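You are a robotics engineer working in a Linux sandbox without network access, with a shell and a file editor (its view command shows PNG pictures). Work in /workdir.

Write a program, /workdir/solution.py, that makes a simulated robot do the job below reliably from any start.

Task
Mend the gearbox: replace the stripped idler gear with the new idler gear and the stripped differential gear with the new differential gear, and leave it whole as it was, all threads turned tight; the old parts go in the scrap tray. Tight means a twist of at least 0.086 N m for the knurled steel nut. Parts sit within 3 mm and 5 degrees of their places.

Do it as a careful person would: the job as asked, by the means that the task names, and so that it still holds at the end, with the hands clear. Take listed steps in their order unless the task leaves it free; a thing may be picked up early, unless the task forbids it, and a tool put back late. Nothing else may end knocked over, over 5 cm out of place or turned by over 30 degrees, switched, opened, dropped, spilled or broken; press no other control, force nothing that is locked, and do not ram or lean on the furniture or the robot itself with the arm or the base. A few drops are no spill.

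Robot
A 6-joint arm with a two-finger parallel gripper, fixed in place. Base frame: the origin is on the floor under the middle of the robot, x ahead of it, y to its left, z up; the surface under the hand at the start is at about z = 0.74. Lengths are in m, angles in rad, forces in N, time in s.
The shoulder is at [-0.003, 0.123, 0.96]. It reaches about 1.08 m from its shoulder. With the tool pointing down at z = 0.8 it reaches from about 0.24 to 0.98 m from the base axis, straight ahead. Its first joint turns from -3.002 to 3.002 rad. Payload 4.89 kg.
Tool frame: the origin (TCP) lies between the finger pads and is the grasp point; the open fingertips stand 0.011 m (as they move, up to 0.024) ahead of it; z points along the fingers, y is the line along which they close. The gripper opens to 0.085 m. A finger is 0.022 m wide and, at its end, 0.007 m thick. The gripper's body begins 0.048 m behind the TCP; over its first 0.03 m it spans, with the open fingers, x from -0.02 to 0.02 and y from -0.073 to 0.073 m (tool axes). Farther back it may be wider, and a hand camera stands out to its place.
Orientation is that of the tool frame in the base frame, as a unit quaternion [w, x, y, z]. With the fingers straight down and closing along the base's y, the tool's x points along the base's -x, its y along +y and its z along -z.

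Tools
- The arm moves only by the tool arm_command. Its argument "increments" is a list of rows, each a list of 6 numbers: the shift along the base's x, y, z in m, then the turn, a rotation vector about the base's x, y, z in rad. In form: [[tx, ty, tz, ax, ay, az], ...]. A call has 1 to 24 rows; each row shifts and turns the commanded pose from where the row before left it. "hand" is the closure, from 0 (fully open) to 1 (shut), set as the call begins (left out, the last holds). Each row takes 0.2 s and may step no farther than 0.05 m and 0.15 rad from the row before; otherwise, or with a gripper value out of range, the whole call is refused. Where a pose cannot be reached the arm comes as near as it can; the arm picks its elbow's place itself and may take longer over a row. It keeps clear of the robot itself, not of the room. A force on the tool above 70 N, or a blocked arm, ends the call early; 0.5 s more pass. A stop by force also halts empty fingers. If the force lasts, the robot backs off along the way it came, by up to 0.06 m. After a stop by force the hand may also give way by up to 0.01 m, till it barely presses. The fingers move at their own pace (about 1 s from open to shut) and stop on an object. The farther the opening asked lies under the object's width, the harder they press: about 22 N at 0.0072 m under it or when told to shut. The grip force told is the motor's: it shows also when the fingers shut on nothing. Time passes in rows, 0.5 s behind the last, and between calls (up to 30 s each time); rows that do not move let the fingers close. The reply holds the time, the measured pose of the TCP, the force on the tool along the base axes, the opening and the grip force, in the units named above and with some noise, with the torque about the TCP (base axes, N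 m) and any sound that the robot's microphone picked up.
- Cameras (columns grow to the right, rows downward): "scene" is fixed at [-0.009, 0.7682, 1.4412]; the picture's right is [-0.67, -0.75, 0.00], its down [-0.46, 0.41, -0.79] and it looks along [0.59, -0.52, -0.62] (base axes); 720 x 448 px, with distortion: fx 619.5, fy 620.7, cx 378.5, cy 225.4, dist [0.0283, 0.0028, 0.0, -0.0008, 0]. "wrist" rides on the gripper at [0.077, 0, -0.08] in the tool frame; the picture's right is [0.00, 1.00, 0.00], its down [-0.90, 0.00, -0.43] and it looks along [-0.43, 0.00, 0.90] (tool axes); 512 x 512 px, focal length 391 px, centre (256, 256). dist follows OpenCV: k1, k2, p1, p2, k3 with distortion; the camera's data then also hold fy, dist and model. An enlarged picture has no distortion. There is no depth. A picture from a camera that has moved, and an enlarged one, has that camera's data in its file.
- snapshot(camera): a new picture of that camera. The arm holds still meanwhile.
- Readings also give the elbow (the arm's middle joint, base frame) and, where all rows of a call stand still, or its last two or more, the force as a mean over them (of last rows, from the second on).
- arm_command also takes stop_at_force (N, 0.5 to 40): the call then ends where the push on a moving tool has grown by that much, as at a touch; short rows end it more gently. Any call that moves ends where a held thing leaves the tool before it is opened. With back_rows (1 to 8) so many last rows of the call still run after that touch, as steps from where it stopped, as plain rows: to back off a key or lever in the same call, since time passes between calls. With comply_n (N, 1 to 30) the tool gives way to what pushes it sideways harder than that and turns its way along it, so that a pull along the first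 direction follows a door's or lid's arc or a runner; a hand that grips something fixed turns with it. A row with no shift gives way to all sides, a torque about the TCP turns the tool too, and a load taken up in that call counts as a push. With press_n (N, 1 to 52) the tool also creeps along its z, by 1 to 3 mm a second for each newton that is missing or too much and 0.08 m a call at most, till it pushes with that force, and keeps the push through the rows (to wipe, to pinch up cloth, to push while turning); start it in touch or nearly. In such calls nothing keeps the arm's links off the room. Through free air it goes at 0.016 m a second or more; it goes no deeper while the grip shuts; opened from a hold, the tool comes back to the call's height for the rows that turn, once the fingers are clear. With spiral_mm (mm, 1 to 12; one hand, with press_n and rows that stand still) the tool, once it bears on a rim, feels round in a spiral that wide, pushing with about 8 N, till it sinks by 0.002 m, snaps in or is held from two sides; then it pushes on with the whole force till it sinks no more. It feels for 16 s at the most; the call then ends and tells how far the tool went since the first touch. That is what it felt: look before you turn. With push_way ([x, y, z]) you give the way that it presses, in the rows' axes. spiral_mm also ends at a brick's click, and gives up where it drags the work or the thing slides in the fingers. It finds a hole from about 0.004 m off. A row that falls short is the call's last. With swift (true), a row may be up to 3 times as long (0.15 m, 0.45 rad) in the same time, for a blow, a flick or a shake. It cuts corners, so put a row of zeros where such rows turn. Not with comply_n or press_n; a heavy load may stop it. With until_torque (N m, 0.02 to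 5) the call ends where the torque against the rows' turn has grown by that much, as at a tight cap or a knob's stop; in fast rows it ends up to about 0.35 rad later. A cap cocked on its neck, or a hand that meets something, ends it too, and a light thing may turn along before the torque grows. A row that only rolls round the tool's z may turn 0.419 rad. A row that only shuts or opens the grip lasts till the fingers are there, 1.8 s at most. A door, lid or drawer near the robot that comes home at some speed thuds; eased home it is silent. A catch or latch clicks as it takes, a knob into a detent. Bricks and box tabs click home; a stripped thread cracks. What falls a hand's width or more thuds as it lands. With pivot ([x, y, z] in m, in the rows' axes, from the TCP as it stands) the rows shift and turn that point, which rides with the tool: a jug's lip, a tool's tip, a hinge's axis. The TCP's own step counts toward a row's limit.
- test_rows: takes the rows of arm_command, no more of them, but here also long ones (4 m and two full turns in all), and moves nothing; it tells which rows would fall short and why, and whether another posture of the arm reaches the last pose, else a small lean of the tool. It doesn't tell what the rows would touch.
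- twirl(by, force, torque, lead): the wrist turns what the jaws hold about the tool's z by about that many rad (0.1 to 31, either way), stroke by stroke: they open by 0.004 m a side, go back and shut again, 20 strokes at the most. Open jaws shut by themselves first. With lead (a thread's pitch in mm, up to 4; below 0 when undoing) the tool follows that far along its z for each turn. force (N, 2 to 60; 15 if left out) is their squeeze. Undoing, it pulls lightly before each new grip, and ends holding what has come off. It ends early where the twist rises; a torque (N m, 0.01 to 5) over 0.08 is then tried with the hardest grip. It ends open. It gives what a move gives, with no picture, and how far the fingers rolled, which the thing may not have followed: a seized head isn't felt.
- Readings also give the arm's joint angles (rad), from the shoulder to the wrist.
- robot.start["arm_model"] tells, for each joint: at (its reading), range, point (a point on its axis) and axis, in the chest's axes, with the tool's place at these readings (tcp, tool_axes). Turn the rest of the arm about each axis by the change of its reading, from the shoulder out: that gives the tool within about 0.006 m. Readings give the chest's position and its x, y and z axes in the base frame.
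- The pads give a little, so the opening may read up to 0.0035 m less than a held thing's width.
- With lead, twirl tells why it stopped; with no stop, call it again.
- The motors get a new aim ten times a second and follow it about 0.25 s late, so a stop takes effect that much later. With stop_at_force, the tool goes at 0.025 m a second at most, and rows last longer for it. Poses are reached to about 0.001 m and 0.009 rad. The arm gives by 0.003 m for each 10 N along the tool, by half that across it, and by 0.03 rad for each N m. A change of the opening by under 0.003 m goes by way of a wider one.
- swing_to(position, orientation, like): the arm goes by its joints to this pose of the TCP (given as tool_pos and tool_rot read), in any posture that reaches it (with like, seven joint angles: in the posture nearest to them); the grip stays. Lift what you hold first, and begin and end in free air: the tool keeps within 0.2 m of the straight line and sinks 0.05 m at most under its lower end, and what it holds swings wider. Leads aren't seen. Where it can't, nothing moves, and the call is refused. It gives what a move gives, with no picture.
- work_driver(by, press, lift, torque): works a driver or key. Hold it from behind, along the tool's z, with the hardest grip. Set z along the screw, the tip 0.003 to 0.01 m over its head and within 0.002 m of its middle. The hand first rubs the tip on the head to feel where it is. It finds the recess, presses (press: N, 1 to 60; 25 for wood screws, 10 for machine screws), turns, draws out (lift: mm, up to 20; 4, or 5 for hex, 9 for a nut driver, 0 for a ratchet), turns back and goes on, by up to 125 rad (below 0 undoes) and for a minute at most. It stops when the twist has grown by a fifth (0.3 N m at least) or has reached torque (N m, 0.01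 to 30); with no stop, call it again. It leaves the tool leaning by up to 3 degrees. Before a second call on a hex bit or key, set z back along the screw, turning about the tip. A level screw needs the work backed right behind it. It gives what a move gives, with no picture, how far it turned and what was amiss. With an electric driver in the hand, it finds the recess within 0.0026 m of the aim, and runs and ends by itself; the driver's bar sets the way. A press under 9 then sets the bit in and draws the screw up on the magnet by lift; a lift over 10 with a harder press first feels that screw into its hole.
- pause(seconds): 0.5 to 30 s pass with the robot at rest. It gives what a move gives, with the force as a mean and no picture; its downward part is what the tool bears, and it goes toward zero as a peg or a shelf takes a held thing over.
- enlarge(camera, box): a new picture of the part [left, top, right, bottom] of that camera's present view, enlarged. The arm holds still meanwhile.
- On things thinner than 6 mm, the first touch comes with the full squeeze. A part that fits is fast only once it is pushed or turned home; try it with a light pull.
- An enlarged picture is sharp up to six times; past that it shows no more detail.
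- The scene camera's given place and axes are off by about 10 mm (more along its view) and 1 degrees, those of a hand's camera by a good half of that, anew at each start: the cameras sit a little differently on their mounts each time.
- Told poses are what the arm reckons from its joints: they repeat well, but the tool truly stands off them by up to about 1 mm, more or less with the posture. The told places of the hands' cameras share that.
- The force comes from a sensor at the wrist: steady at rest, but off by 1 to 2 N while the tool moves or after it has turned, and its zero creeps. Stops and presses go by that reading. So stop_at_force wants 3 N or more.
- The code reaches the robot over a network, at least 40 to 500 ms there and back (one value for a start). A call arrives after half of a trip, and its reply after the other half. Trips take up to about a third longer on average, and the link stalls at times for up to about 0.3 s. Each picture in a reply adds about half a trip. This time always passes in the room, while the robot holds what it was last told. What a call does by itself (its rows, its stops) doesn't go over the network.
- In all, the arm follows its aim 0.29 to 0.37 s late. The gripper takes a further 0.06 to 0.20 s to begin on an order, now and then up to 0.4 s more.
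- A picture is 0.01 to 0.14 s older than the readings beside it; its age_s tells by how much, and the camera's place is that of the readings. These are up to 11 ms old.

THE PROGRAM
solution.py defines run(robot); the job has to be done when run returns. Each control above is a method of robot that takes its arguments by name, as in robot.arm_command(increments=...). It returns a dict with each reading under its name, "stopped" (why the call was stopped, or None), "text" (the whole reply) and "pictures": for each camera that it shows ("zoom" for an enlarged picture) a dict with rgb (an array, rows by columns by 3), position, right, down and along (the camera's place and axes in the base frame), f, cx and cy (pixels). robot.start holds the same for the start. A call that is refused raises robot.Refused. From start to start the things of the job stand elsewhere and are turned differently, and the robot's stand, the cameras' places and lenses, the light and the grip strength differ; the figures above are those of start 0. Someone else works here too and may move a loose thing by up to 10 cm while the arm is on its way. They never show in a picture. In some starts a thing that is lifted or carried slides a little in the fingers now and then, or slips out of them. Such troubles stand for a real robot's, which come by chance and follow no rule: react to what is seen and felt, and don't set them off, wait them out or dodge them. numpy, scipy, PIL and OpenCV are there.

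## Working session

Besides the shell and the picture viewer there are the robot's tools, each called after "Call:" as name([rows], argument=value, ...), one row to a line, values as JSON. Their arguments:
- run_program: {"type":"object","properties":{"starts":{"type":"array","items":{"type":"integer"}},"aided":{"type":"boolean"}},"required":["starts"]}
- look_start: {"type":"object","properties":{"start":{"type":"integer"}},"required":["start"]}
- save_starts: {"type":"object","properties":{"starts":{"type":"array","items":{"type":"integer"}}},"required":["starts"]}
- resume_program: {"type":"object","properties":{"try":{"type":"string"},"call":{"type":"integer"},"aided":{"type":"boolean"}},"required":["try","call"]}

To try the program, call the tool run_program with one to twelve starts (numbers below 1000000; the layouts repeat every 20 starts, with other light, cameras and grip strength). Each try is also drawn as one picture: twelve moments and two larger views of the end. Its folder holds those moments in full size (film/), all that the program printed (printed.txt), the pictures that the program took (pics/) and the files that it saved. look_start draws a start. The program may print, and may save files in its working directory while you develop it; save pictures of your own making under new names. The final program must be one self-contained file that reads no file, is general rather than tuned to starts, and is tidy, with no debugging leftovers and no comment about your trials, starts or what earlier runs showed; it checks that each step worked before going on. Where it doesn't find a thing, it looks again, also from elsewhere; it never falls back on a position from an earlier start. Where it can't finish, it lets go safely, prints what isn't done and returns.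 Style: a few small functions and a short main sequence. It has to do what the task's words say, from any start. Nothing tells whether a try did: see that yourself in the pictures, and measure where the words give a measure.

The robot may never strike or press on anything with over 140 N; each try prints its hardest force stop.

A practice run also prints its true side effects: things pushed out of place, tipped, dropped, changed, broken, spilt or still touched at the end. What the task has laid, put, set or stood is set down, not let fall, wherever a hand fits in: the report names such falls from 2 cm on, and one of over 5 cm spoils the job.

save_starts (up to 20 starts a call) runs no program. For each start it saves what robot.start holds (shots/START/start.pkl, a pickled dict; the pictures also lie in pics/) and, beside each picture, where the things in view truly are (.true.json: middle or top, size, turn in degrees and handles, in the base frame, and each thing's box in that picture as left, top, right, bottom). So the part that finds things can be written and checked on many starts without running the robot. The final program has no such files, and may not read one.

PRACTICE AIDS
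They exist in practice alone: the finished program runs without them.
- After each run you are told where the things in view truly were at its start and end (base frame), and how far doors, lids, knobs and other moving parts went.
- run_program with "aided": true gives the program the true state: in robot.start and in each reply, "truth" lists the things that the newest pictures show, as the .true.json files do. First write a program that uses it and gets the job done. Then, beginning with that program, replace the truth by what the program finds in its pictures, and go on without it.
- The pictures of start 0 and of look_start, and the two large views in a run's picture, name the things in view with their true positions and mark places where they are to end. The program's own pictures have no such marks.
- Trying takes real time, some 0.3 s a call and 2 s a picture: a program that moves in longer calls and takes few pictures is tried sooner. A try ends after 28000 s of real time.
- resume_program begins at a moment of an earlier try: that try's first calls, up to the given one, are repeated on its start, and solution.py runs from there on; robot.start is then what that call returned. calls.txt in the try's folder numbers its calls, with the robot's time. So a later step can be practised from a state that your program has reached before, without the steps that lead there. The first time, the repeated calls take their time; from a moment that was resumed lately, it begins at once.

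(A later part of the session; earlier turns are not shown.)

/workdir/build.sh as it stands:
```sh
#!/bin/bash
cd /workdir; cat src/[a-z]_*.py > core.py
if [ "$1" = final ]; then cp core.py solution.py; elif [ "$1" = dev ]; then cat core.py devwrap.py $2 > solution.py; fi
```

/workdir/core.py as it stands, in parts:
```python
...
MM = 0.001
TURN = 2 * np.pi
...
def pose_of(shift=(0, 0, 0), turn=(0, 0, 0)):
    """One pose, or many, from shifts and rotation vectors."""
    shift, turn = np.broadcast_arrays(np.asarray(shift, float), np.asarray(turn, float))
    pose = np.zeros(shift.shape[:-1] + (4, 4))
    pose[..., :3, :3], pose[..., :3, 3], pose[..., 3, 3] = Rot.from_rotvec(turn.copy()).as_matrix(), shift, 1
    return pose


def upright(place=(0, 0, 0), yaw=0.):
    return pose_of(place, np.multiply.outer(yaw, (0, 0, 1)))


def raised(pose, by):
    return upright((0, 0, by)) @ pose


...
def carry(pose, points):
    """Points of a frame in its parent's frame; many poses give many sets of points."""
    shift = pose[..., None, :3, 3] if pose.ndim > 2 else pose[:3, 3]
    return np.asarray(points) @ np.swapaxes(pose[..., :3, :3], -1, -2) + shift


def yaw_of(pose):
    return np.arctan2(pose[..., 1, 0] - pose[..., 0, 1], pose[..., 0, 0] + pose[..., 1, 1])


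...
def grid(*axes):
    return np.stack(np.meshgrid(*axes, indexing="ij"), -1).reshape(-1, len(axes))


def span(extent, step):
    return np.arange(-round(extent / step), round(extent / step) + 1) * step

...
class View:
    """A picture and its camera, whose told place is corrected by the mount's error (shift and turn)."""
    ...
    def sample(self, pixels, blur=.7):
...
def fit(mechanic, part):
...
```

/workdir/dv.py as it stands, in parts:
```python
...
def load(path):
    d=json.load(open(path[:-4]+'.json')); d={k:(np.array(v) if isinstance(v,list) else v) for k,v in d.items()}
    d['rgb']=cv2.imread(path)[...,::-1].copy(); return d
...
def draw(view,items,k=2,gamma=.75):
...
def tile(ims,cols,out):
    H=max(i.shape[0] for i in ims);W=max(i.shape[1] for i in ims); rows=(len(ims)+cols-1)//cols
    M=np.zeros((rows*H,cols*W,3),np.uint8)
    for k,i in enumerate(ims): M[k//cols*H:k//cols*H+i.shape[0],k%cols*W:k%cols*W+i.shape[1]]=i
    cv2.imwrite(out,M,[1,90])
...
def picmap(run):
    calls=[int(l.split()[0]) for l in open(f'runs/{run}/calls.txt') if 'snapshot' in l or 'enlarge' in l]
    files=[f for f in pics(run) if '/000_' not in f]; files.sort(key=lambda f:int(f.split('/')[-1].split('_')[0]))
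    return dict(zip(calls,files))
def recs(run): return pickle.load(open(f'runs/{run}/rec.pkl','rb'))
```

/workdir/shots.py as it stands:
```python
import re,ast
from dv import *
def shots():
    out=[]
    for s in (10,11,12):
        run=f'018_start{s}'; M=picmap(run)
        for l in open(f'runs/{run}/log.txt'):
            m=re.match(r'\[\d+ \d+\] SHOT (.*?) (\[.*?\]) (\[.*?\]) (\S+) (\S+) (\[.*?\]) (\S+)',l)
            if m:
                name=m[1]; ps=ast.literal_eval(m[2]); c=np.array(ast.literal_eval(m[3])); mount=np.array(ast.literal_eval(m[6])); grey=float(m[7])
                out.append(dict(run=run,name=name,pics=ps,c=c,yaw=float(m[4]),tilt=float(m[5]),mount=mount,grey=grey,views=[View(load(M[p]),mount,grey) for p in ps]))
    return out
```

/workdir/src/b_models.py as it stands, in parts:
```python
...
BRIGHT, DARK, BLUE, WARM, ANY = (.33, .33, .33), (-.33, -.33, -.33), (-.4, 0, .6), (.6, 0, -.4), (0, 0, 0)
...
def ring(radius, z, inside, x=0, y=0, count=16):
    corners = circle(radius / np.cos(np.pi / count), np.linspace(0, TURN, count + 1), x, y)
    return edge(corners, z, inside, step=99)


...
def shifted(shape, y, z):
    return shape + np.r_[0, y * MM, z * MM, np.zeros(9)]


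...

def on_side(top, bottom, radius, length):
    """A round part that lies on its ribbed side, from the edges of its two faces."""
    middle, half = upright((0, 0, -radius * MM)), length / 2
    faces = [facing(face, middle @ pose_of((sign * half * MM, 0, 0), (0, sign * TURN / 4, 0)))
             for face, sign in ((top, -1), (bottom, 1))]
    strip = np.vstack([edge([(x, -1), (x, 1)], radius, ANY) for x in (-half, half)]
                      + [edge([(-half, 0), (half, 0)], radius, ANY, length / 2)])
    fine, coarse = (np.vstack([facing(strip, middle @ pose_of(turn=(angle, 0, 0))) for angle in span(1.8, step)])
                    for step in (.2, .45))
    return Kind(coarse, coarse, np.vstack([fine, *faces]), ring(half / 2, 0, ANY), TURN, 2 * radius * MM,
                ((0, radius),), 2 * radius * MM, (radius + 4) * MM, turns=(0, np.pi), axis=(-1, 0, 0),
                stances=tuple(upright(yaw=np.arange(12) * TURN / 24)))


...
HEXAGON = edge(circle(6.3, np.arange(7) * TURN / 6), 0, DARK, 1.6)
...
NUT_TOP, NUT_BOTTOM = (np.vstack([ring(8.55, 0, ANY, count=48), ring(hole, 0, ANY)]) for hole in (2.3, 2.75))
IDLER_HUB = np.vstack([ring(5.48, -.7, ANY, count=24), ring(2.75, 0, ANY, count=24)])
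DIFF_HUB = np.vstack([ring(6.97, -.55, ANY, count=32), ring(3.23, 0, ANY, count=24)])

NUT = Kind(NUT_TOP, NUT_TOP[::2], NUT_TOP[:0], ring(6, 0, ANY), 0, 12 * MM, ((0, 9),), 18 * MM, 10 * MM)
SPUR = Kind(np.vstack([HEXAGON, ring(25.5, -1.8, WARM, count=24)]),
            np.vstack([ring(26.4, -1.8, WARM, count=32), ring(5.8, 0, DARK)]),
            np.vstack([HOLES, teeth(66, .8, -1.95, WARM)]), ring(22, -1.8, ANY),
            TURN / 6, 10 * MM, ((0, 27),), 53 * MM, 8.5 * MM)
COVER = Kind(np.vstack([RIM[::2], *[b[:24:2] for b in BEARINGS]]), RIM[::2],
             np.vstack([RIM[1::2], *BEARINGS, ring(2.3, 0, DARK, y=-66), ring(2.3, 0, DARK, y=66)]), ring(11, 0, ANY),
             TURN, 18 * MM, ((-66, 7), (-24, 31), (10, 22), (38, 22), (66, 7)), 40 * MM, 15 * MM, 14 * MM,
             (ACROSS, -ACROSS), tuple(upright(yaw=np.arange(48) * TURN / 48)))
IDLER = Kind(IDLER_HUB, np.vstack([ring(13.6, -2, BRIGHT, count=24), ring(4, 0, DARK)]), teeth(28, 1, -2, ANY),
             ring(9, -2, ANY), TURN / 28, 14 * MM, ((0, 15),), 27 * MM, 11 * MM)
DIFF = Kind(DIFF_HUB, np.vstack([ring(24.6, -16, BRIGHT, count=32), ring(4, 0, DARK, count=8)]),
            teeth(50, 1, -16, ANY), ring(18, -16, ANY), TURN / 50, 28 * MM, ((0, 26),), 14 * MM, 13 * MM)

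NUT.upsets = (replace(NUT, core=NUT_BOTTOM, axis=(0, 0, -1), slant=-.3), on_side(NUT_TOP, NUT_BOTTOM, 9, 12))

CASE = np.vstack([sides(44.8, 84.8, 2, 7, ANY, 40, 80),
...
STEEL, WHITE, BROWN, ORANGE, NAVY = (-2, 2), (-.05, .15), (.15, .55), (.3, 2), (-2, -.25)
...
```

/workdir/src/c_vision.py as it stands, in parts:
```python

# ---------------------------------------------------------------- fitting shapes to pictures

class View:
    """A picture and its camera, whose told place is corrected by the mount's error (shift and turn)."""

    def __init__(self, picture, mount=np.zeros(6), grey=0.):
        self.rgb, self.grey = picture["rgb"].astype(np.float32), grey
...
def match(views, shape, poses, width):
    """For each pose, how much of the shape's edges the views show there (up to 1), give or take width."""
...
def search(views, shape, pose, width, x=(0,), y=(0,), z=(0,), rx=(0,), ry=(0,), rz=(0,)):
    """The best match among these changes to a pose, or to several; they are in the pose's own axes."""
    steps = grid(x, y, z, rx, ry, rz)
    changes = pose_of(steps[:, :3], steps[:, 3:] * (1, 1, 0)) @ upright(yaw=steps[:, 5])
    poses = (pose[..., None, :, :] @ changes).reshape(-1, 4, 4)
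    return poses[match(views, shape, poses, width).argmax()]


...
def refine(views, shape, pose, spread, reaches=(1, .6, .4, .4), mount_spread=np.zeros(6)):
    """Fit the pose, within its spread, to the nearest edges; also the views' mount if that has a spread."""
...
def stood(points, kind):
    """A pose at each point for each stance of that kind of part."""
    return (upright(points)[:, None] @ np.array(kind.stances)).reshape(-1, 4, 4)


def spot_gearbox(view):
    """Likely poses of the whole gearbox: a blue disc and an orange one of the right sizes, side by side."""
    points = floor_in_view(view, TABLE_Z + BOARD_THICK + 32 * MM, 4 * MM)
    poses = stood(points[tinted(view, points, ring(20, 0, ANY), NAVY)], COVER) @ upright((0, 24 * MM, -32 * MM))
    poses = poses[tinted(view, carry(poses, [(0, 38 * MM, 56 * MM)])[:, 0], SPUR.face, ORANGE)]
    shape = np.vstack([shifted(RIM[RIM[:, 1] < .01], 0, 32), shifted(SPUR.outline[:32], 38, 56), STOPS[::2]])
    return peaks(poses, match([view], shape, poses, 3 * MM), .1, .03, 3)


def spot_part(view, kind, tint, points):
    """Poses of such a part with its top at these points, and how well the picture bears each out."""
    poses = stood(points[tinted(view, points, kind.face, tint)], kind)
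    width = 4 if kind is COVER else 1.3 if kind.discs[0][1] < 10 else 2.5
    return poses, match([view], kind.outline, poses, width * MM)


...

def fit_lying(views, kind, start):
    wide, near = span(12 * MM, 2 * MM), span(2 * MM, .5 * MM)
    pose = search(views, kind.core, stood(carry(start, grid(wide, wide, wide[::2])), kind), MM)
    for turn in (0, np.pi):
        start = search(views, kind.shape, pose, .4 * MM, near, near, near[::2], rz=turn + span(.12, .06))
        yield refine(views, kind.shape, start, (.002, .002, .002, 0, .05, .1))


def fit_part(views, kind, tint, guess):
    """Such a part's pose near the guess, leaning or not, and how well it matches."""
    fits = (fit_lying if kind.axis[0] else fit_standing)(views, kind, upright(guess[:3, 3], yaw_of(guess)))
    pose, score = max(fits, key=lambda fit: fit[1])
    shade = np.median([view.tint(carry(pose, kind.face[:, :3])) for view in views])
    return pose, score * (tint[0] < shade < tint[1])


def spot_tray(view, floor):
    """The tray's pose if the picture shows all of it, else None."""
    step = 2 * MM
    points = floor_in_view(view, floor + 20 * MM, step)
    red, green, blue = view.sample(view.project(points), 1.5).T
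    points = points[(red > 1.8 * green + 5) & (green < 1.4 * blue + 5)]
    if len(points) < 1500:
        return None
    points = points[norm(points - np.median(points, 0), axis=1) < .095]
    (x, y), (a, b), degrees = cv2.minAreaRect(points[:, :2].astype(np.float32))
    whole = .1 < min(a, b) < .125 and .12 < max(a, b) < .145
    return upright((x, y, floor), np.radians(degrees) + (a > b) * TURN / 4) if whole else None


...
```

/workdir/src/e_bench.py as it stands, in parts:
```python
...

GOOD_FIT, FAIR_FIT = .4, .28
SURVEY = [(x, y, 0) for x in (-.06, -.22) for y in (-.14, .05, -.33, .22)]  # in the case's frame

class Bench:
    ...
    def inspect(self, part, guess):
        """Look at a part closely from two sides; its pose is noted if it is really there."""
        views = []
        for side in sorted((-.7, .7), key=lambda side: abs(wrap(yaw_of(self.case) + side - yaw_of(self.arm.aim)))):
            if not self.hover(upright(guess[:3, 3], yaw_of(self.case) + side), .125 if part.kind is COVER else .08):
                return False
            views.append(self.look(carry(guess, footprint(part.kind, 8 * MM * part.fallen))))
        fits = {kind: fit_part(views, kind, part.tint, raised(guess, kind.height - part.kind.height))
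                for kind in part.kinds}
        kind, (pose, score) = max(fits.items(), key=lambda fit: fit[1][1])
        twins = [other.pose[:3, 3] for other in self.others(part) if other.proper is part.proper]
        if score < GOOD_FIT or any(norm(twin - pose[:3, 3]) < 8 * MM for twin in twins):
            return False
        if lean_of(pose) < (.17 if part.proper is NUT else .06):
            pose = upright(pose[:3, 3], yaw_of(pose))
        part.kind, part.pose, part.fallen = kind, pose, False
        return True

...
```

View /workdir/v/a.jpg

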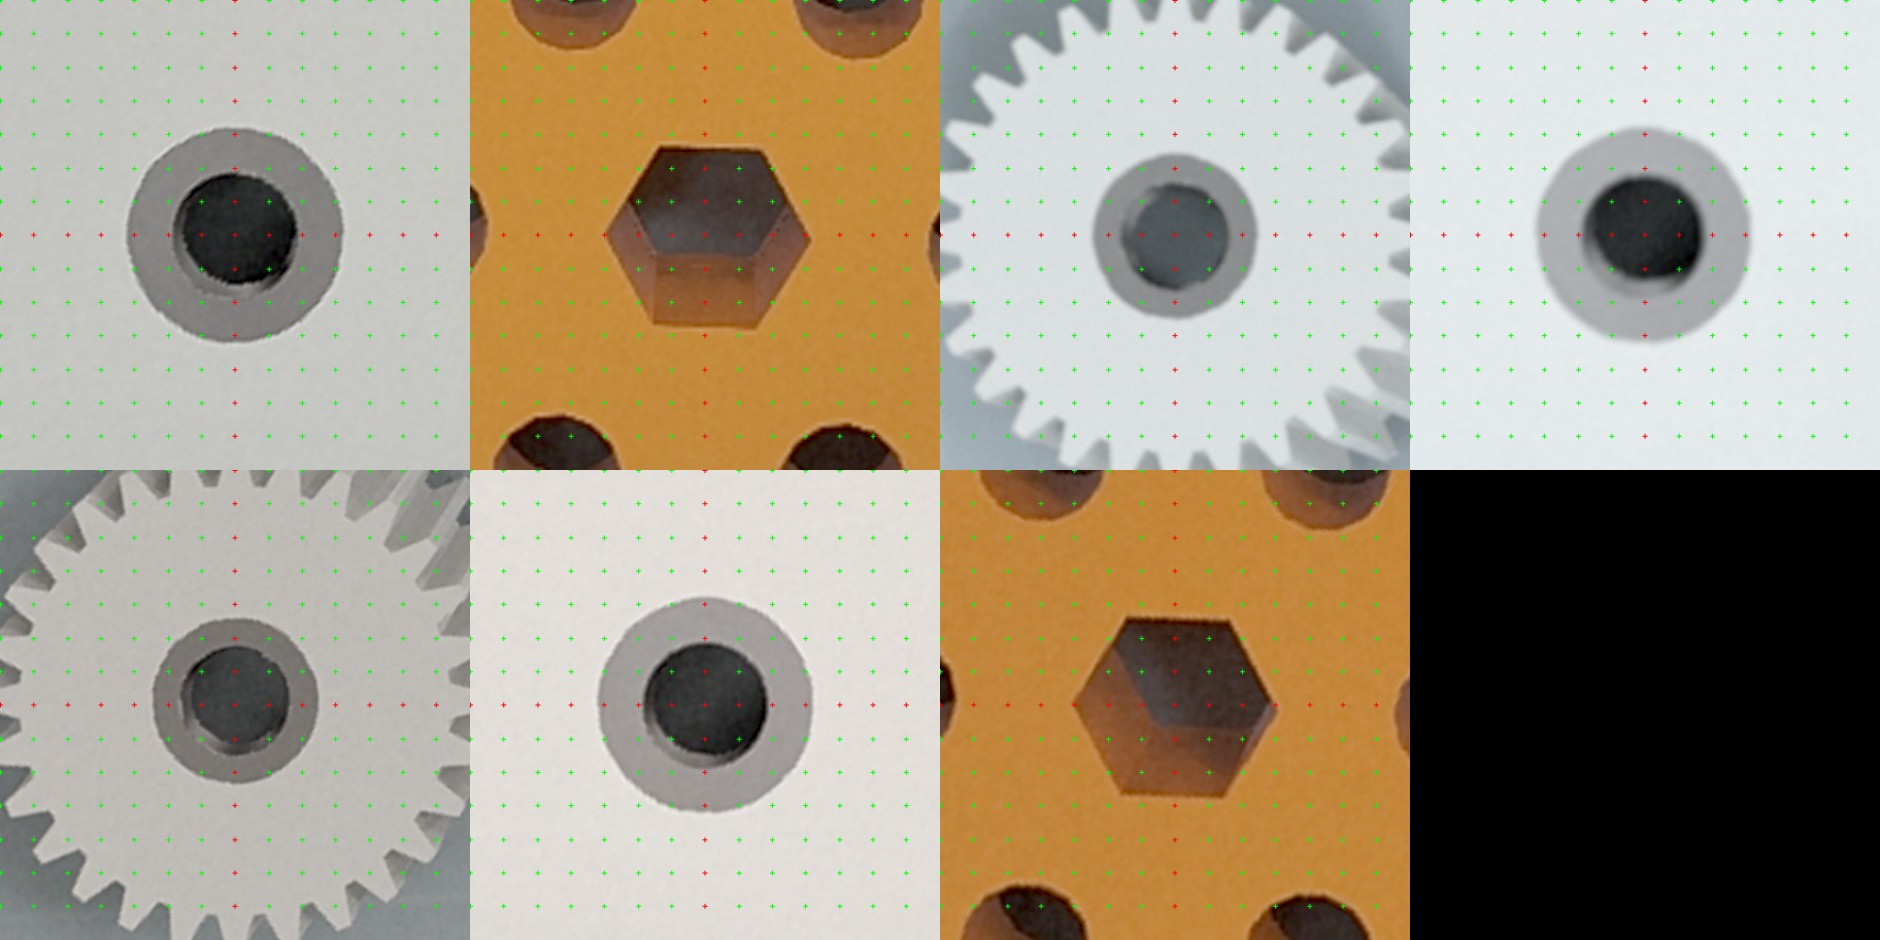

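```bash
cd /workdir && python3 - <<'E'
import re
p='src/b_models.py'; s=open(p).read()
s=s.replace('''NUT.upsets = (replace(NUT, core=NUT_BOTTOM, axis=(0, 0, -1), slant=-.3), on_side(NUT_TOP, NUT_BOTTOM, 9, 12))
''','''NUT.upsets = (overturned(NUT, NUT_BOTTOM, 0, slant=-.3), on_side(NUT_TOP, NUT_BOTTOM, 9, 12))
SPUR.upsets = (overturned(SPUR, np.vstack([HEXAGON, ring(25.5, 0, WARM, count=24)]), 1.8, slant=-.65),)
IDLER.upsets = (overturned(IDLER, IDLER_BUSH, 2, slant=-.45), on_side(shifted(IDLER_HUB, 0, 2), IDLER_BUSH, 14, 12))
ON_HUB = (np.eye(4), *upright(yaw=np.arange(16) * TURN / 16) @ pose_of(turn=(0, .72, 0)))
DIFF.upsets = (overturned(DIFF, DIFF_BUSH, 16, slant=-.75, width=50 * MM, stances=ON_HUB),
               on_side(shifted(DIFF_HUB, 0, 16), DIFF_BUSH, 25, 12))
''')
s=s.replace('''DIFF_HUB = np.vstack([ring(6.97, -.55, ANY, count=32), ring(3.23, 0, ANY, count=24)])
''','''DIFF_HUB = np.vstack([ring(6.97, -.55, ANY, count=32), ring(3.23, 0, ANY, count=24)])
IDLER_BUSH, DIFF_BUSH = (np.vstack([ring(radius, 0, ANY, count=24) for radius in radii])
                         for radii in ((4.87, 3.25), (6.3, 3.75)))
''')
s=s.replace('''def on_side(top, bottom''','''def overturned(kind, core, rise, **changes):
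    """A part that lies upside down; the wide face that is now on top is so much higher than when upright."""
    outline = shifted(kind.outline, 0, rise)
    outline[:, 2] = np.minimum(outline[:, 2], 0)
    return replace(kind, core=core, outline=outline, detail=shifted(kind.detail, 0, rise),
                   face=shifted(kind.face, 0, rise), axis=(0, 0, -1), **changes)


def on_side(top, bottom''')
open(p,'w').write(s)
p='src/c_vision.py'; s=open(p).read()
s=s.replace('''def fit_lying(views, kind, start):
    wide, near = span(12 * MM, 2 * MM), span(2 * MM, .5 * MM)
    pose = search(views, kind.core, stood(carry(start, grid(wide, wide, wide[::2])), kind), MM)
''','''def fit_lying(views, kind, pose):
    near = span(2 * MM, .5 * MM)
''')
s=s.replace('''    fits = (fit_lying if kind.axis[0] else fit_standing)(views, kind, upright(guess[:3, 3], yaw_of(guess)))
''','''    start, wide = upright(guess[:3, 3], yaw_of(guess)), span(12 * MM, 2 * MM)
    if len(kind.stances) > 1 and kind is not COVER:
        start = search(views, kind.outline, stood(carry(start, grid(wide, wide, wide[::2])), kind), coarseness(kind))
    fits = (fit_lying if kind.axis[0] else fit_standing)(views, kind, start)
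''')
s=s.replace('''    width = 4 if kind is COVER else 1.3 if kind.discs[0][1] < 10 else 2.5
    return poses, match([view], kind.outline, poses, width * MM)
''','''    return poses, match([view], kind.outline, poses, coarseness(kind))
''')
s=s.replace('''def spot_gearbox(view):''','''def coarseness(kind):
    """How far off a part's outline may be and still match."""
    return MM * (4 if kind is COVER else 1.3 if kind.axis[0] or kind.discs[0][1] < 10 else 2.5)


def spot_gearbox(view):''')
open(p,'w').write(s)
E
./build.sh dev
cat > t16.py <<'E'
from shots import *
import time
from multiprocessing import Pool
S=shots()
def one(i):
    s=S[i]; rng=np.random.default_rng(i); n=s['name']; v=s['views']
    K,tint=(NUT,STEEL) if 'nut' in n else (SPUR,ORANGE) if 'spur' in n else (IDLER,WHITE) if 'idler' in n else (DIFF,WHITE)
    xy=s['c'][:2]+rng.uniform(-.006,.006,2); out=[]; fits=[]
    for k in (K,*K.upsets):
        t=time.time(); pose,sc=fit_part(v,k,tint,upright((*xy,.749+k.height),rng.uniform(0,6))); fits.append((sc,pose,k)); out.append(f'{sc:.2f}({time.time()-t:.1f}s)')
    sc,pose,k=max(fits,key=lambda f:f[0]); ax=pose[:3,:3]@k.axis
    txt=f"{s['run'][-2:]} {n[:12]:12} {s['tilt']:4.0f} yaw {s['yaw']:4.0f} {' '.join(out)} err {((carry(pose,(0,0,-k.height/2))-s['c'])*1e3).round(1)} tilt {np.degrees(np.arccos(ax[2])):.0f} az {np.degrees(np.arctan2(ax[1],ax[0])):.0f}"
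    if k.axis[0]: txt+=' two ways '+str([round(f[1],2) for f in fit_lying(v,k,pose)])
    return txt,[cv2.resize(draw(w,[(k.shape,pose,(0,255,0))],k=1),(320,320),interpolation=cv2.INTER_AREA) for w in v]
with Pool(4) as p: R=p.map(one,range(len(S)))
for t,_ in R: print(t)
tile([i for t,ims in R if 'ways' in t for i in ims],6,'v/a.jpg')
E
nproc; OMP_NUM_THREADS=1 python3 t16.py
```

```text
2
10 new differen   90 yaw -117 0.03(3.6s) 0.05(5.6s) 0.31(2.5s) err [-7.3  3.6  0.6] tilt 91 az -27 two ways [np.float64(0.29), np.float64(0.2)]
10 new differen  139 yaw  170 0.11(4.2s) 0.63(4.1s) 0.04(4.0s) err [ 0.1 -0.8 -0.1] tilt 139 az -38
10 spur gear's    90 yaw -125 0.20(1.8s) 0.16(1.5s) 0.36(4.6s) err [ 0.1 -0.3 -0.7] tilt 90 az -35 two ways [np.float64(0.36), np.float64(0.35)]
10 spur gear's   180 yaw  161 0.43(1.5s) 0.56(1.6s) 0.10(5.2s) err [ 0.4 -0.7 -0.5] tilt 179 az -116
10 spur gear's    90 yaw   56 0.19(1.2s) 0.21(0.4s) 0.39(1.8s) err [-0.1 -0.4 -0.3] tilt 90 az 146 two ways [np.float64(0.39), np.float64(0.39)]
10 spur gear     180 yaw  -27 0.58(4.5s) 0.17(6.4s) err [-0.1 -0.8  1.5] tilt 0 az -96
11 new idler ge   90 yaw   95 0.04(3.2s) 0.06(2.6s) 0.29(4.1s) err [ 1.5  0.6 -1.7] tilt 90 az -175 two ways [np.float64(0.32), np.float64(0.27)]
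11 new idler ge  180 yaw   16 0.32(1.4s) 0.77(1.8s) 0.05(2.3s) err [-0.1 -0.5 -0.4] tilt 179 az -113
11 new differen  139 yaw  -70 0.08(4.1s) 0.67(5.3s) 0.04(5.1s) err [ 0.6 -0.  -0.7] tilt 139 az -177
11 spur gear's    90 yaw  123 0.14(0.6s) 0.15(0.6s) 0.38(4.9s) err [-0.1  0.3 -1.2] tilt 90 az 34 two ways [np.float64(0.38), np.float64(0.37)]
11 spur gear's   180 yaw  166 0.34(1.5s) 0.48(1.3s) 0.08(5.0s) err [ 0.1 -0.3 -0.8] tilt 179 az 89
11 spur gear's    90 yaw  123 0.14(1.6s) 0.15(1.5s) 0.34(4.6s) err [ 0.6 -0.1 -1.3] tilt 90 az -147 two ways [np.float64(0.35), np.float64(0.34)]
11 spur gear's     0 yaw   47 0.51(0.6s) 0.44(0.8s) 0.06(4.2s) err [ 0.4 -0.4 -0.5] tilt 1 az -91
12 new idler ge   90 yaw  176 0.04(1.9s) 0.06(1.4s) 0.35(3.9s) err [ 0.   0.1 -0.3] tilt 91 az -94 two ways [np.float64(0.34), np.float64(0.28)]
12 new idler ge  180 yaw -149 0.31(1.5s) 0.69(2.4s) 0.06(5.1s) err [-0.6 -0.1 -0.1] tilt 179 az -158
12 new differen  139 yaw   32 0.13(3.3s) 0.63(6.2s) 0.04(2.4s) err [-0.5 -0.9  0.1] tilt 139 az -76
12 spur gear's    90 yaw   -9 0.18(0.8s) 0.20(1.1s) 0.39(3.3s) err [-0.3 -0.8 -0.1] tilt 90 az -99 two ways [np.float64(0.39), np.float64(0.38)]
12 spur gear's   180 yaw   36 0.34(1.3s) 0.50(1.0s) 0.10(2.7s) err [-0.1 -0.3 -0. ] tilt 179 az -173
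12 spur gear's    90 yaw  171 0.13(1.5s) 0.13(1.5s) 0.39(4.7s) err [ 0.5 -0.2 -0.2] tilt 90 az 81 two ways [np.float64(0.39), np.float64(0.39)]
12 spur gear's     0 yaw  116 0.56(0.7s) 0.46(0.5s) 0.07(1.9s) err [-0.2 -0.2  0.6] tilt 3 az 8
12 spur gear     180 yaw -103 0.62(2.4s) 0.64(1.9s) err [-0.1 -0.4  0.5] tilt 180 az -144
```

View /workdir/v/a.jpg

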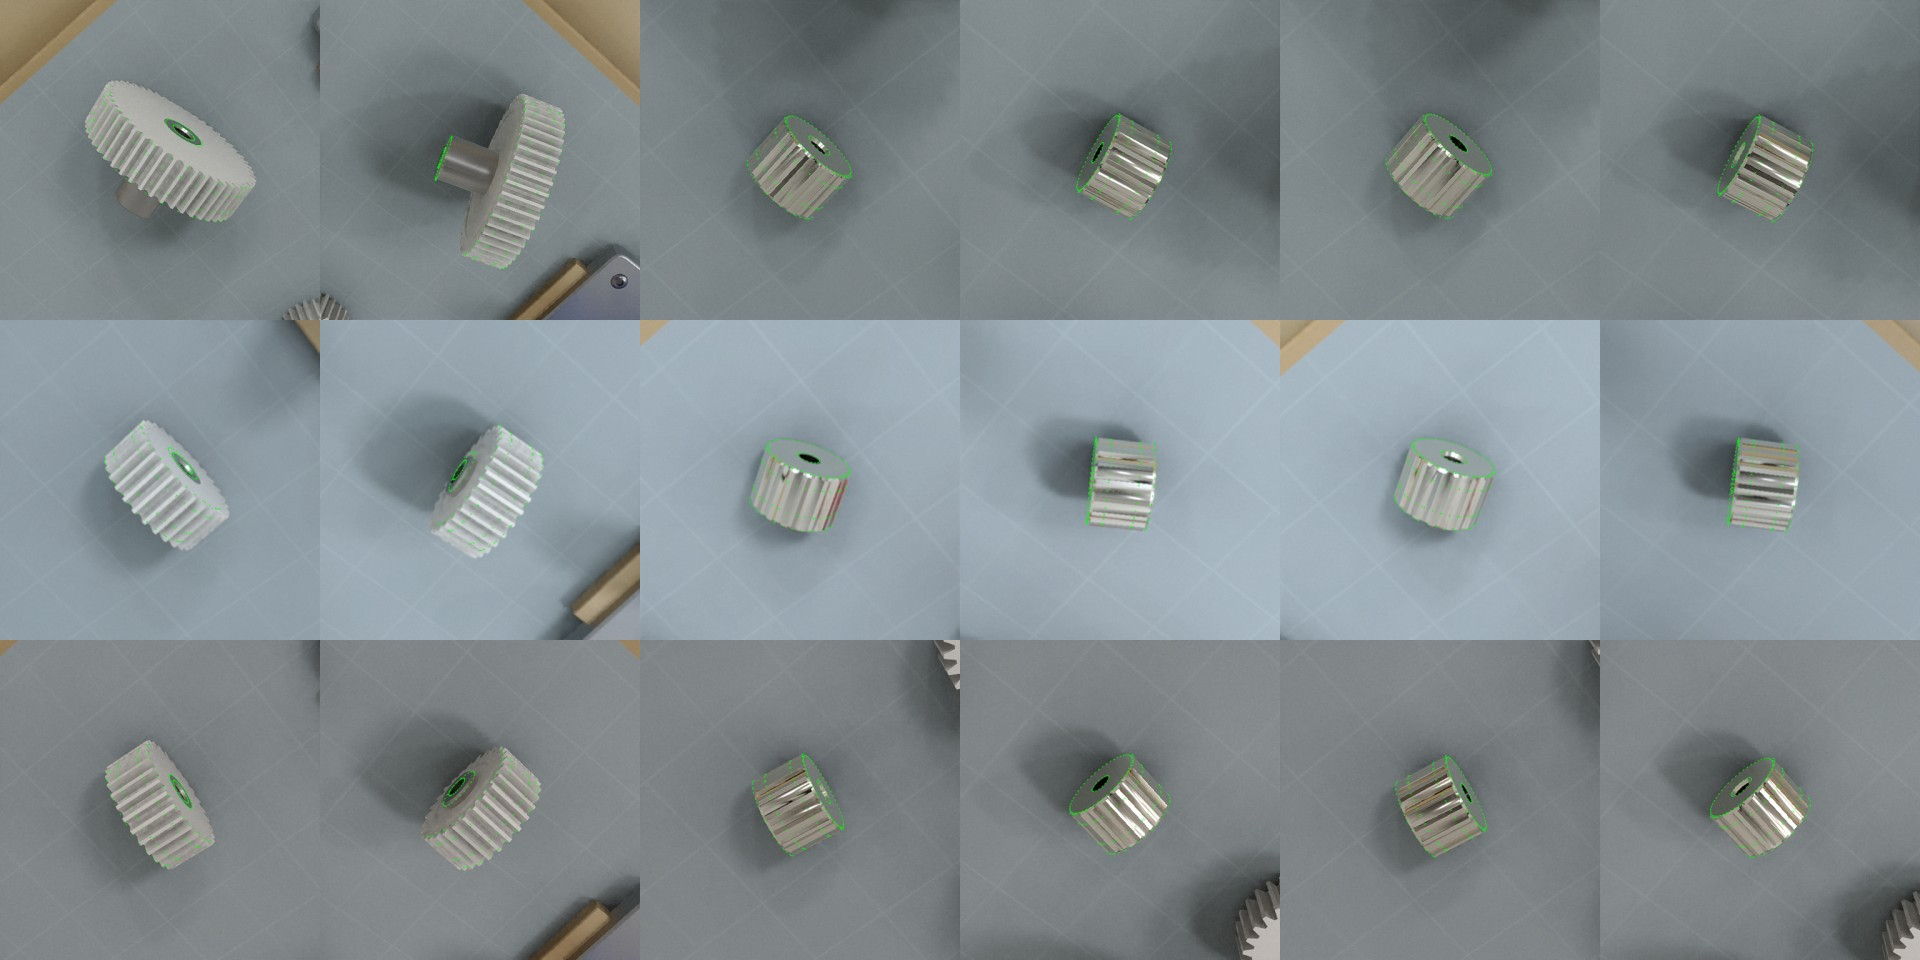

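```bash
cd /workdir && cat > t17.py <<'E'
from shots import *
S=[s for s in shots() if s['name']=='spur gear']
cases=[(s['views'],s['c'],1) for s in S]
for run in ('015_start10','015_start13','015_start16','015_start7'):
    M=picmap(run)
    for r in recs(run):
        if r[1]=='spur gear' and r[0]!='fit_held' and len(r[2])==2:
            cases.append(([View(load(M[p]),r[3]) for p in r[2]],carry(r[5],(0,0,-.005)),0)); break
import pickle; pickle.dump(cases,open('v/spur.pkl','wb'))
ims=[]
for v,c,inv_ in cases:
    rng=np.random.default_rng(0); out=[]
    for n in range(3):
        g=upright((*(c[:2]+rng.uniform(-.008,.008,2)),c[2]+.005),rng.uniform(0,6))
        out.append([round(float(fit_part(v,k,(-9,9),g)[1]),2) for k in (SPUR,*SPUR.upsets)])
    print(inv_,out)
    ims.append(cv2.resize(v[0].rgb.astype(np.uint8)[...,::-1],(480,480),interpolation=cv2.INTER_AREA))
tile(ims,3,'v/a.jpg')
E
OMP_NUM_THREADS=1 python3 t17.py
```

```text
1 [[0.57, 0.59], [0.58, 0.6], [0.58, 0.59]]
1 [[0.61, 0.64], [0.62, 0.64], [0.61, 0.64]]
0 [[0.66, 0.63], [0.65, 0.63], [0.65, 0.63]]
0 [[0.66, 0.64], [0.66, 0.63], [0.66, 0.64]]
0 [[0.66, 0.64], [0.66, 0.64], [0.66, 0.64]]
0 [[0.67, 0.64], [0.67, 0.65], [0.67, 0.64]]
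```

View /workdir/v/a.jpg

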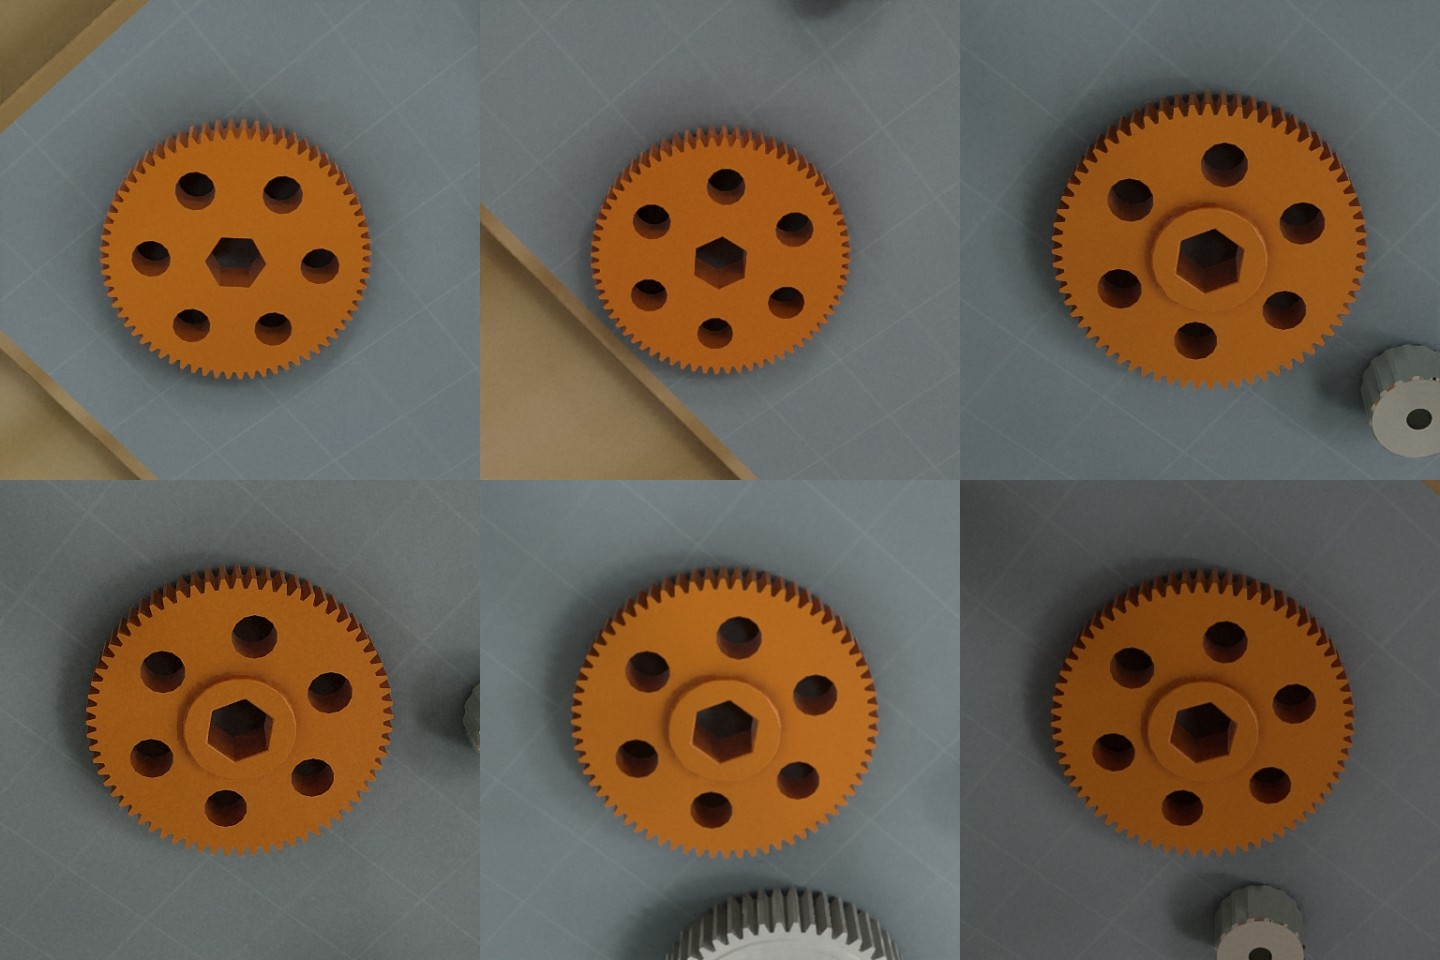

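```bash
cd /workdir && python3 - <<'E'
p='src/c_vision.py'; s=open(p).read()
s=s.replace('''        yield refine(views, kind.shape, start, (.002, .002, .002, 0, .05, .1))
''','''        start, score = refine(views, kind.shape, start, (.002, .002, .002, 0, .05, .1))
        yield start, 1.7 * score  # ribs match less sharply than edges do
''')
s=s.replace('''def spot_tray(view, floor):''','''def fit_any(views, kinds, tint, foot):
    """The likeliest of the ways that a part may lie over that spot: its kind, its pose and how well it matches."""
    fits = []
    for kind in kinds:
        pose, score = fit_part(views, kind, tint, raised(foot, kind.height))
        fits.append((kind, pose, score))
        if score > GOOD_FIT:
            foot = raised(pose, -kind.height)
    return max(fits, key=lambda fit: fit[2])


def spot_tray(view, floor):''')
s=s.replace('''# ---------------------------------------------------------------- fitting shapes to pictures

''','''# ---------------------------------------------------------------- fitting shapes to pictures

GOOD_FIT, FAIR_FIT = .4, .28


''')
open(p,'w').write(s)
p='src/e_bench.py'; s=open(p).read()
s=s.replace('GOOD_FIT, FAIR_FIT = .4, .28\n','')
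s=s.replace('''        fits = {kind: fit_part(views, kind, part.tint, raised(guess, kind.height - part.kind.height))
                for kind in part.kinds}
        kind, (pose, score) = max(fits.items(), key=lambda fit: fit[1][1])
''','''        kind, pose, score = fit_any(views, part.kinds, part.tint, raised(guess, -part.kind.height))
''')
open(p,'w').write(s)
E
./build.sh dev
for s in 10 11 12; do echo == $s; grep -E "let_go|SHOT spur gear's" -B1 runs/018_start$s/log.txt | grep -E "l6[0-9]\.|SHOT" | sed -E 's/\[-?[0-9]\.[0-9e-]{8,}.*//' | cut -c1-130; done
```

```text
== 10
[78 134]   . 13 {'stop_at_force': 3.5} (314.9 540.2 776.9 y-30.5 l69.0) F [0.2, 0.0, 0.4] Tz 0.01 gap 0.0489 21.8 STOP stopped in 
[108 187]   . 13 {'stop_at_force': 3.5} (314.9 539.3 771.7 y-30.0 l68.3) F [0.1, -0.2, 1.2] Tz -0.02 gap 0.0483 21.3 STOP stopped 
[175 354]   . 13 {'stop_at_force': 3.5} (370.7 540.0 768.2 y-34.4 l68.7) F [-0.4, 0.0, 0.7] Tz -0.03 gap 0.0175 22.3 STOP stopped 
[187 372] SHOT spur gear's nut [184, 187] [0.356, 0.555, 0.758] -125.0 90 
[206 408]   . 13 {'stop_at_force': 3.5} (371.2 539.3 768.3 y-34.4 l68.7) F [-0.4, -0.5, 0.2] Tz -0.07 gap 0.0175 21.8 STOP stopped
[218 425] SHOT spur gear's nut [215, 218] [0.352, 0.553, 0.755] 161.0 180 
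[235 463]   . 13 {'stop_at_force': 3.5} (372.6 540.5 768.0 y-34.5 l68.8) F [-1.7, 0.2, 2.0] Tz -0.1 gap 0.0175 21.4 STOP stopped i
[247 480] SHOT spur gear's nut [244, 247] [0.356, 0.552, 0.758] 56.0 90 
[302 588]   . 13 {'stop_at_force': 3.5} (371.6 482.4 778.1 y-37.4 l68.5) F [0.1, -0.3, 0.4] Tz -0.02 gap 0.0529 21.8 STOP stopped 
== 11
[64 98]   . 13 {'stop_at_force': 3.5} (59.2 -663.9 768.3 y-174.7 l68.5) F [-0.2, -0.2, 1.0] Tz 0.03 gap 0.0274 23.0 STOP stopped i
[93 143]   . 13 {'stop_at_force': 3.5} (60.4 -664.0 768.5 y-174.9 l68.7) F [-0.2, 0.0, 0.0] Tz -0.02 gap 0.027 22.5 STOP stopped i
[151 200]   . 13 {'stop_at_force': 3.5} (18.6 -704.4 776.4 y-178.2 l68.6) F [-0.1, -0.5, 1.2] Tz 0.02 gap 0.049 22.3 STOP stopped 
[236 356]   . 13 {'stop_at_force': 3.5} (379.4 -584.8 767.5 y33.1 l68.9) F [-0.2, 0.5, 0.6] Tz 0.06 gap 0.0179 22.9 STOP stopped i
[248 373] SHOT spur gear's nut [245, 248] [0.364, -0.599, 0.758] 123.0 90 
[283 407]   . 13 {'stop_at_force': 3.5} (359.1 -583.9 767.9 y31.5 l68.7) F [0.4, -0.7, 0.8] Tz -0.05 gap 0.0171 22.3 STOP stopped 
[295 424] SHOT spur gear's nut [292, 295] [0.344, -0.593, 0.755] 166.0 180 
[330 459]   . 13 {'stop_at_force': 3.5} (379.6 -583.6 768.2 y32.7 l68.5) F [0.0, 0.2, 0.1] Tz 0.02 gap 0.0171 23.1 STOP stopped in
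[342 475] SHOT spur gear's nut [339, 342] [0.362, -0.595, 0.758] 123.0 90 
[379 510]   . 13 {'stop_at_force': 3.5} (359.3 -583.8 767.8 y31.6 l68.4) F [0.2, -0.2, 0.8] Tz -0.01 gap 0.0171 22.9 STOP stopped 
[391 526] SHOT spur gear's nut [388, 391] [0.345, -0.592, 0.755] 47.0 0 
== 12
[61 92]   . 13 {'stop_at_force': 3.5} (605.3 -42.7 768.4 y-94.1 l68.8) F [0.1, 0.9, 2.3] Tz 0.03 gap 0.0273 44.1 STOP stopped in r
[90 136]   . 13 {'stop_at_force': 3.5} (604.4 -41.8 768.0 y-93.9 l68.5) F [0.4, 0.9, 0.8] Tz 0.01 gap 0.0267 44.5 STOP stopped in 
[122 191]   . 13 {'stop_at_force': 3.5} (664.6 -40.9 776.7 y-93.2 l68.4) F [0.6, -0.1, 0.9] Tz 0.04 gap 0.0493 42.6 STOP stopped i
[190 346]   . 13 {'stop_at_force': 3.5} (603.0 -101.9 768.5 y-99.6 l68.4) F [0.4, 0.2, 0.9] Tz 0.02 gap 0.0171 44.5 STOP stopped i
[202 362] SHOT spur gear's nut [199, 202] [0.607, -0.079, 0.758] -9.0 90 
[219 392]   . 13 {'stop_at_force': 3.5} (583.7 -80.9 768.1 y-98.2 l68.6) F [0.5, 0.0, 0.4] Tz 0.06 gap 0.0171 44.9 STOP stopped in
[231 408] SHOT spur gear's nut [228, 231] [0.586, -0.065, 0.755] 36.0 180 
[249 443]   . 13 {'stop_at_force': 3.5} (605.3 -102.6 768.1 y-99.8 l68.9) F [0.1, 0.1, 0.2] Tz -0.02 gap 0.018 45.3 STOP stopped i
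[261 459] SHOT spur gear's nut [258, 261] [0.606, -0.082, 0.758] 171.0 90 
[278 488]   . 13 {'stop_at_force': 3.5} (603.7 -102.5 768.3 y-99.5 l68.7) F [0.2, -0.2, 0.6] Tz 0.01 gap 0.018 44.7 STOP stopped i
[290 504] SHOT spur gear's nut [287, 290] [0.606, -0.087, 0.755] 116.0 0 
[330 580]   . 13 {'stop_at_force': 3.5} (644.0 -142.4 777.6 y-102.6 l68.8) F [-0.1, -0.7, 0.5] Tz -0.02 gap 0.0531 43.7 STOP stopp
```

```bash
cd /workdir && cat > t18.py <<'E'
from dv import *
from multiprocessing import Pool
import random
KN=lambda n:(NUT,STEEL) if 'nut' in n else (SPUR,ORANGE) if 'spur' in n else (IDLER,(-9,9)) if 'idler' in n else (DIFF,(-9,9)) if 'diff' in n else (None,None)
jobs=[]
for d in sorted(glob.glob('runs/015_*')):
    run=d[5:]; M=picmap(run); R=[r for r in recs(run) if r[0]!='fit_held' and len(r[2])==2 and KN(r[1])[0] is not None and r[6]>.4]
    random.seed(1); 
    for r in random.sample(R,min(len(R),6)): jobs.append((run,r[1],r[2],[M[p] for p in r[2]],r[3],r[5],r[6]))
def one(j):
    run,name,ps,files,mount,pose,sc=j; K,tint=KN(name); v=[View(load(f),mount) for f in files]; rng=np.random.default_rng(ps[0])
    foot=upright(pose[:3,3]+(*rng.uniform(-.006,.006,2),-K.height),rng.uniform(0,6)); out=[]
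    for k in (K,*K.upsets):
        p,s=fit_part(v,k,(-9,9),raised(foot,k.height)); out.append(round(float(s),2))
        if s>GOOD_FIT: foot=raised(p,-k.height)
    return f"{run[4:]:8} {name[:14]:14} {ps} z{(pose[2,3]-.749)*1e3:.0f} was {sc:.2f} {out} {'' if np.argmax(out)==0 and out[0]>.4 else '<<<<'}"
with Pool(2) as p:
    for t in sorted(p.map(one,jobs),key=lambda t:t[9:23]): print(t)
E
OMP_NUM_THREADS=1 timeout 560 python3 t18.py
```

```text
start10  cover's nut    [125, 128] z12 was 0.52 [0.52, 0.48, 0.15] 
start10  cover's nut    [615, 617] z43 was 0.53 [0.53, 0.53, 0.23] 
start11  cover's nut    [126, 128] z12 was 0.48 [0.49, 0.43, 0.14] 
start12  cover's nut    [124, 127] z12 was 0.50 [0.5, 0.47, 0.17] 
start12  cover's nut    [503, 505] z49 was 0.51 [0.51, 0.48, 0.24] 
start12  cover's nut    [401, 403] z49 was 0.55 [0.55, 0.53, 0.22] 
start13  cover's nut    [127, 129] z13 was 0.49 [0.51, 0.47, 0.16] 
start13  cover's nut    [508, 510] z48 was 0.45 [0.46, 0.45, 0.21] 
start13  cover's nut    [409, 411] z48 was 0.46 [0.49, 0.49, 0.14] 
start14  cover's nut    [124, 126] z12 was 0.58 [0.58, 0.53, 0.23] 
start14  cover's nut    [508, 510] z48 was 0.51 [0.51, 0.47, 0.2] 
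start14  cover's nut    [407, 409] z48 was 0.52 [0.51, 0.5, 0.21] 
start15  cover's nut    [126, 128] z12 was 0.52 [0.53, 0.5, 0.15] 
start15  cover's nut    [509, 511] z49 was 0.51 [0.54, 0.54, 0.19] 
start15  cover's nut    [408, 410] z49 was 0.51 [0.55, 0.55, 0.13] 
start16  cover's nut    [125, 127] z12 was 0.63 [0.63, 0.59, 0.19] 
start16  cover's nut    [497, 499] z11 was 0.59 [0.58, 0.54, 0.16] 
start16  cover's nut    [395, 398] z12 was 0.63 [0.63, 0.59, 0.15] 
start17  cover's nut    [125, 127] z12 was 0.63 [0.64, 0.6, 0.15] 
start17  cover's nut    [508, 510] z49 was 0.52 [0.5, 0.49, 0.25] 
start17  cover's nut    [408, 410] z49 was 0.50 [0.53, 0.48, 0.13] 
start18  cover's nut    [127, 130] z12 was 0.47 [0.49, 0.45, 0.19] 
start18  cover's nut    [509, 511] z48 was 0.50 [0.5, 0.46, 0.25] 
start5   cover's nut    [125, 127] z13 was 0.50 [0.48, 0.44, 0.13] 
start7   cover's nut    [125, 128] z12 was 0.56 [0.55, 0.5, 0.19] 
start7   cover's nut    [532, 534] z43 was 0.54 [0.53, 0.53, 0.23] 
start7   cover's nut    [437, 439] z13 was 0.63 [0.65, 0.62, 0.2] 
start9   cover's nut    [126, 129] z12 was 0.50 [0.49, 0.44, 0.1] 
start9   cover's nut    [530, 532] z48 was 0.46 [0.49, 0.47, 0.13] 
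start9   cover's nut    [428, 430] z48 was 0.49 [0.49, 0.49, 0.14] 
start11  new differenti [334, 336] z28 was 0.69 [0.69, 0.09, 0.14] 
start11  new differenti [321, 323] z28 was 0.73 [0.73, 0.12, 0.13] 
start11  new differenti [31, 33] z28 was 0.72 [0.72, 0.14, 0.26] 
start11  new differenti [359, 361] z28 was 0.66 [0.66, 0.07, 0.08] 
start5   new differenti [30, 32] z29 was 0.73 [0.74, 0.11, 0.18] 
start5   new idler gear [24, 26] z5 was 0.72 [0.72, 0.26, 0.14] 
start12  spur gear      [87, 89] z10 was 0.66 [0.65, 0.64] 
start13  spur gear      [90, 92] z10 was 0.66 [0.66, 0.63] 
start14  spur gear      [87, 89] z10 was 0.58 [0.58, 0.55] 
start15  spur gear      [89, 91] z10 was 0.66 [0.66, 0.64] 
start16  spur gear      [88, 90] z10 was 0.66 [0.66, 0.64] 
start17  spur gear      [87, 90] z10 was 0.53 [0.51, 0.5] 
start5   spur gear      [88, 90] z11 was 0.62 [0.62, 0.6] 
start7   spur gear      [88, 90] z10 was 0.67 [0.67, 0.65] 
start9   spur gear      [89, 91] z10 was 0.58 [0.58, 0.55] 
start10  spur gear's nu [747, 749] z11 was 0.58 [0.58, 0.56, 0.16] 
start10  spur gear's nu [722, 724] z12 was 0.59 [0.58, 0.54, 0.15] 
start10  spur gear's nu [66, 68] z11 was 0.56 [0.55, 0.5, 0.11] 
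start12  spur gear's nu [66, 68] z12 was 0.59 [0.58, 0.55, 0.2] 
start13  spur gear's nu [68, 70] z12 was 0.53 [0.52, 0.5, 0.14] 
start14  spur gear's nu [65, 67] z12 was 0.58 [0.57, 0.52, 0.16] 
start15  spur gear's nu [67, 69] z13 was 0.58 [0.59, 0.56, 0.13] 
start16  spur gear's nu [66, 68] z12 was 0.53 [0.54, 0.5, 0.14] 
start17  spur gear's nu [67, 69] z12 was 0.56 [0.58, 0.54, 0.18] 
start18  spur gear's nu [686, 688] z12 was 0.54 [0.53, 0.5, 0.17] 
start18  spur gear's nu [640, 642] z68 was 0.49 [0.48, 0.44, 0.11] 
start18  spur gear's nu [68, 70] z12 was 0.54 [0.53, 0.49, 0.12] 
start5   spur gear's nu [66, 68] z13 was 0.55 [0.54, 0.5, 0.18] 
start7   spur gear's nu [66, 68] z13 was 0.57 [0.56, 0.53, 0.11] 
start9   spur gear's nu [69, 71] z12 was 0.49 [0.5, 0.49, 0.21] 
start10  stripped diffe [258, 260] z41 was 0.57 [0.57, 0.09, 0.17] 
start11  stripped diffe [284, 286] z31 was 0.57 [0.57, 0.09, 0.18] 
start12  stripped diffe [257, 259] z42 was 0.58 [0.58, 0.09, 0.18] 
start13  stripped diffe [261, 263] z43 was 0.57 [0.57, 0.07, 0.16] 
start14  stripped diffe [259, 261] z42 was 0.55 [0.55, 0.09, 0.18] 
start15  stripped diffe [261, 263] z43 was 0.59 [0.59, 0.08, 0.16] 
start16  stripped diffe [257, 259] z42 was 0.59 [0.59, 0.1, 0.22] 
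start17  stripped diffe [257, 259] z42 was 0.59 [0.59, 0.09, 0.26] 
start18  stripped diffe [260, 262] z41 was 0.56 [0.56, 0.1, 0.18] 
start5   stripped diffe [260, 262] z42 was 0.53 [0.53, 0.09, 0.2] 
start7   stripped diffe [259, 261] z42 was 0.55 [0.55, 0.1, 0.24] 
start9   stripped diffe [260, 262] z42 was 0.58 [0.58, 0.09, 0.17] 
```

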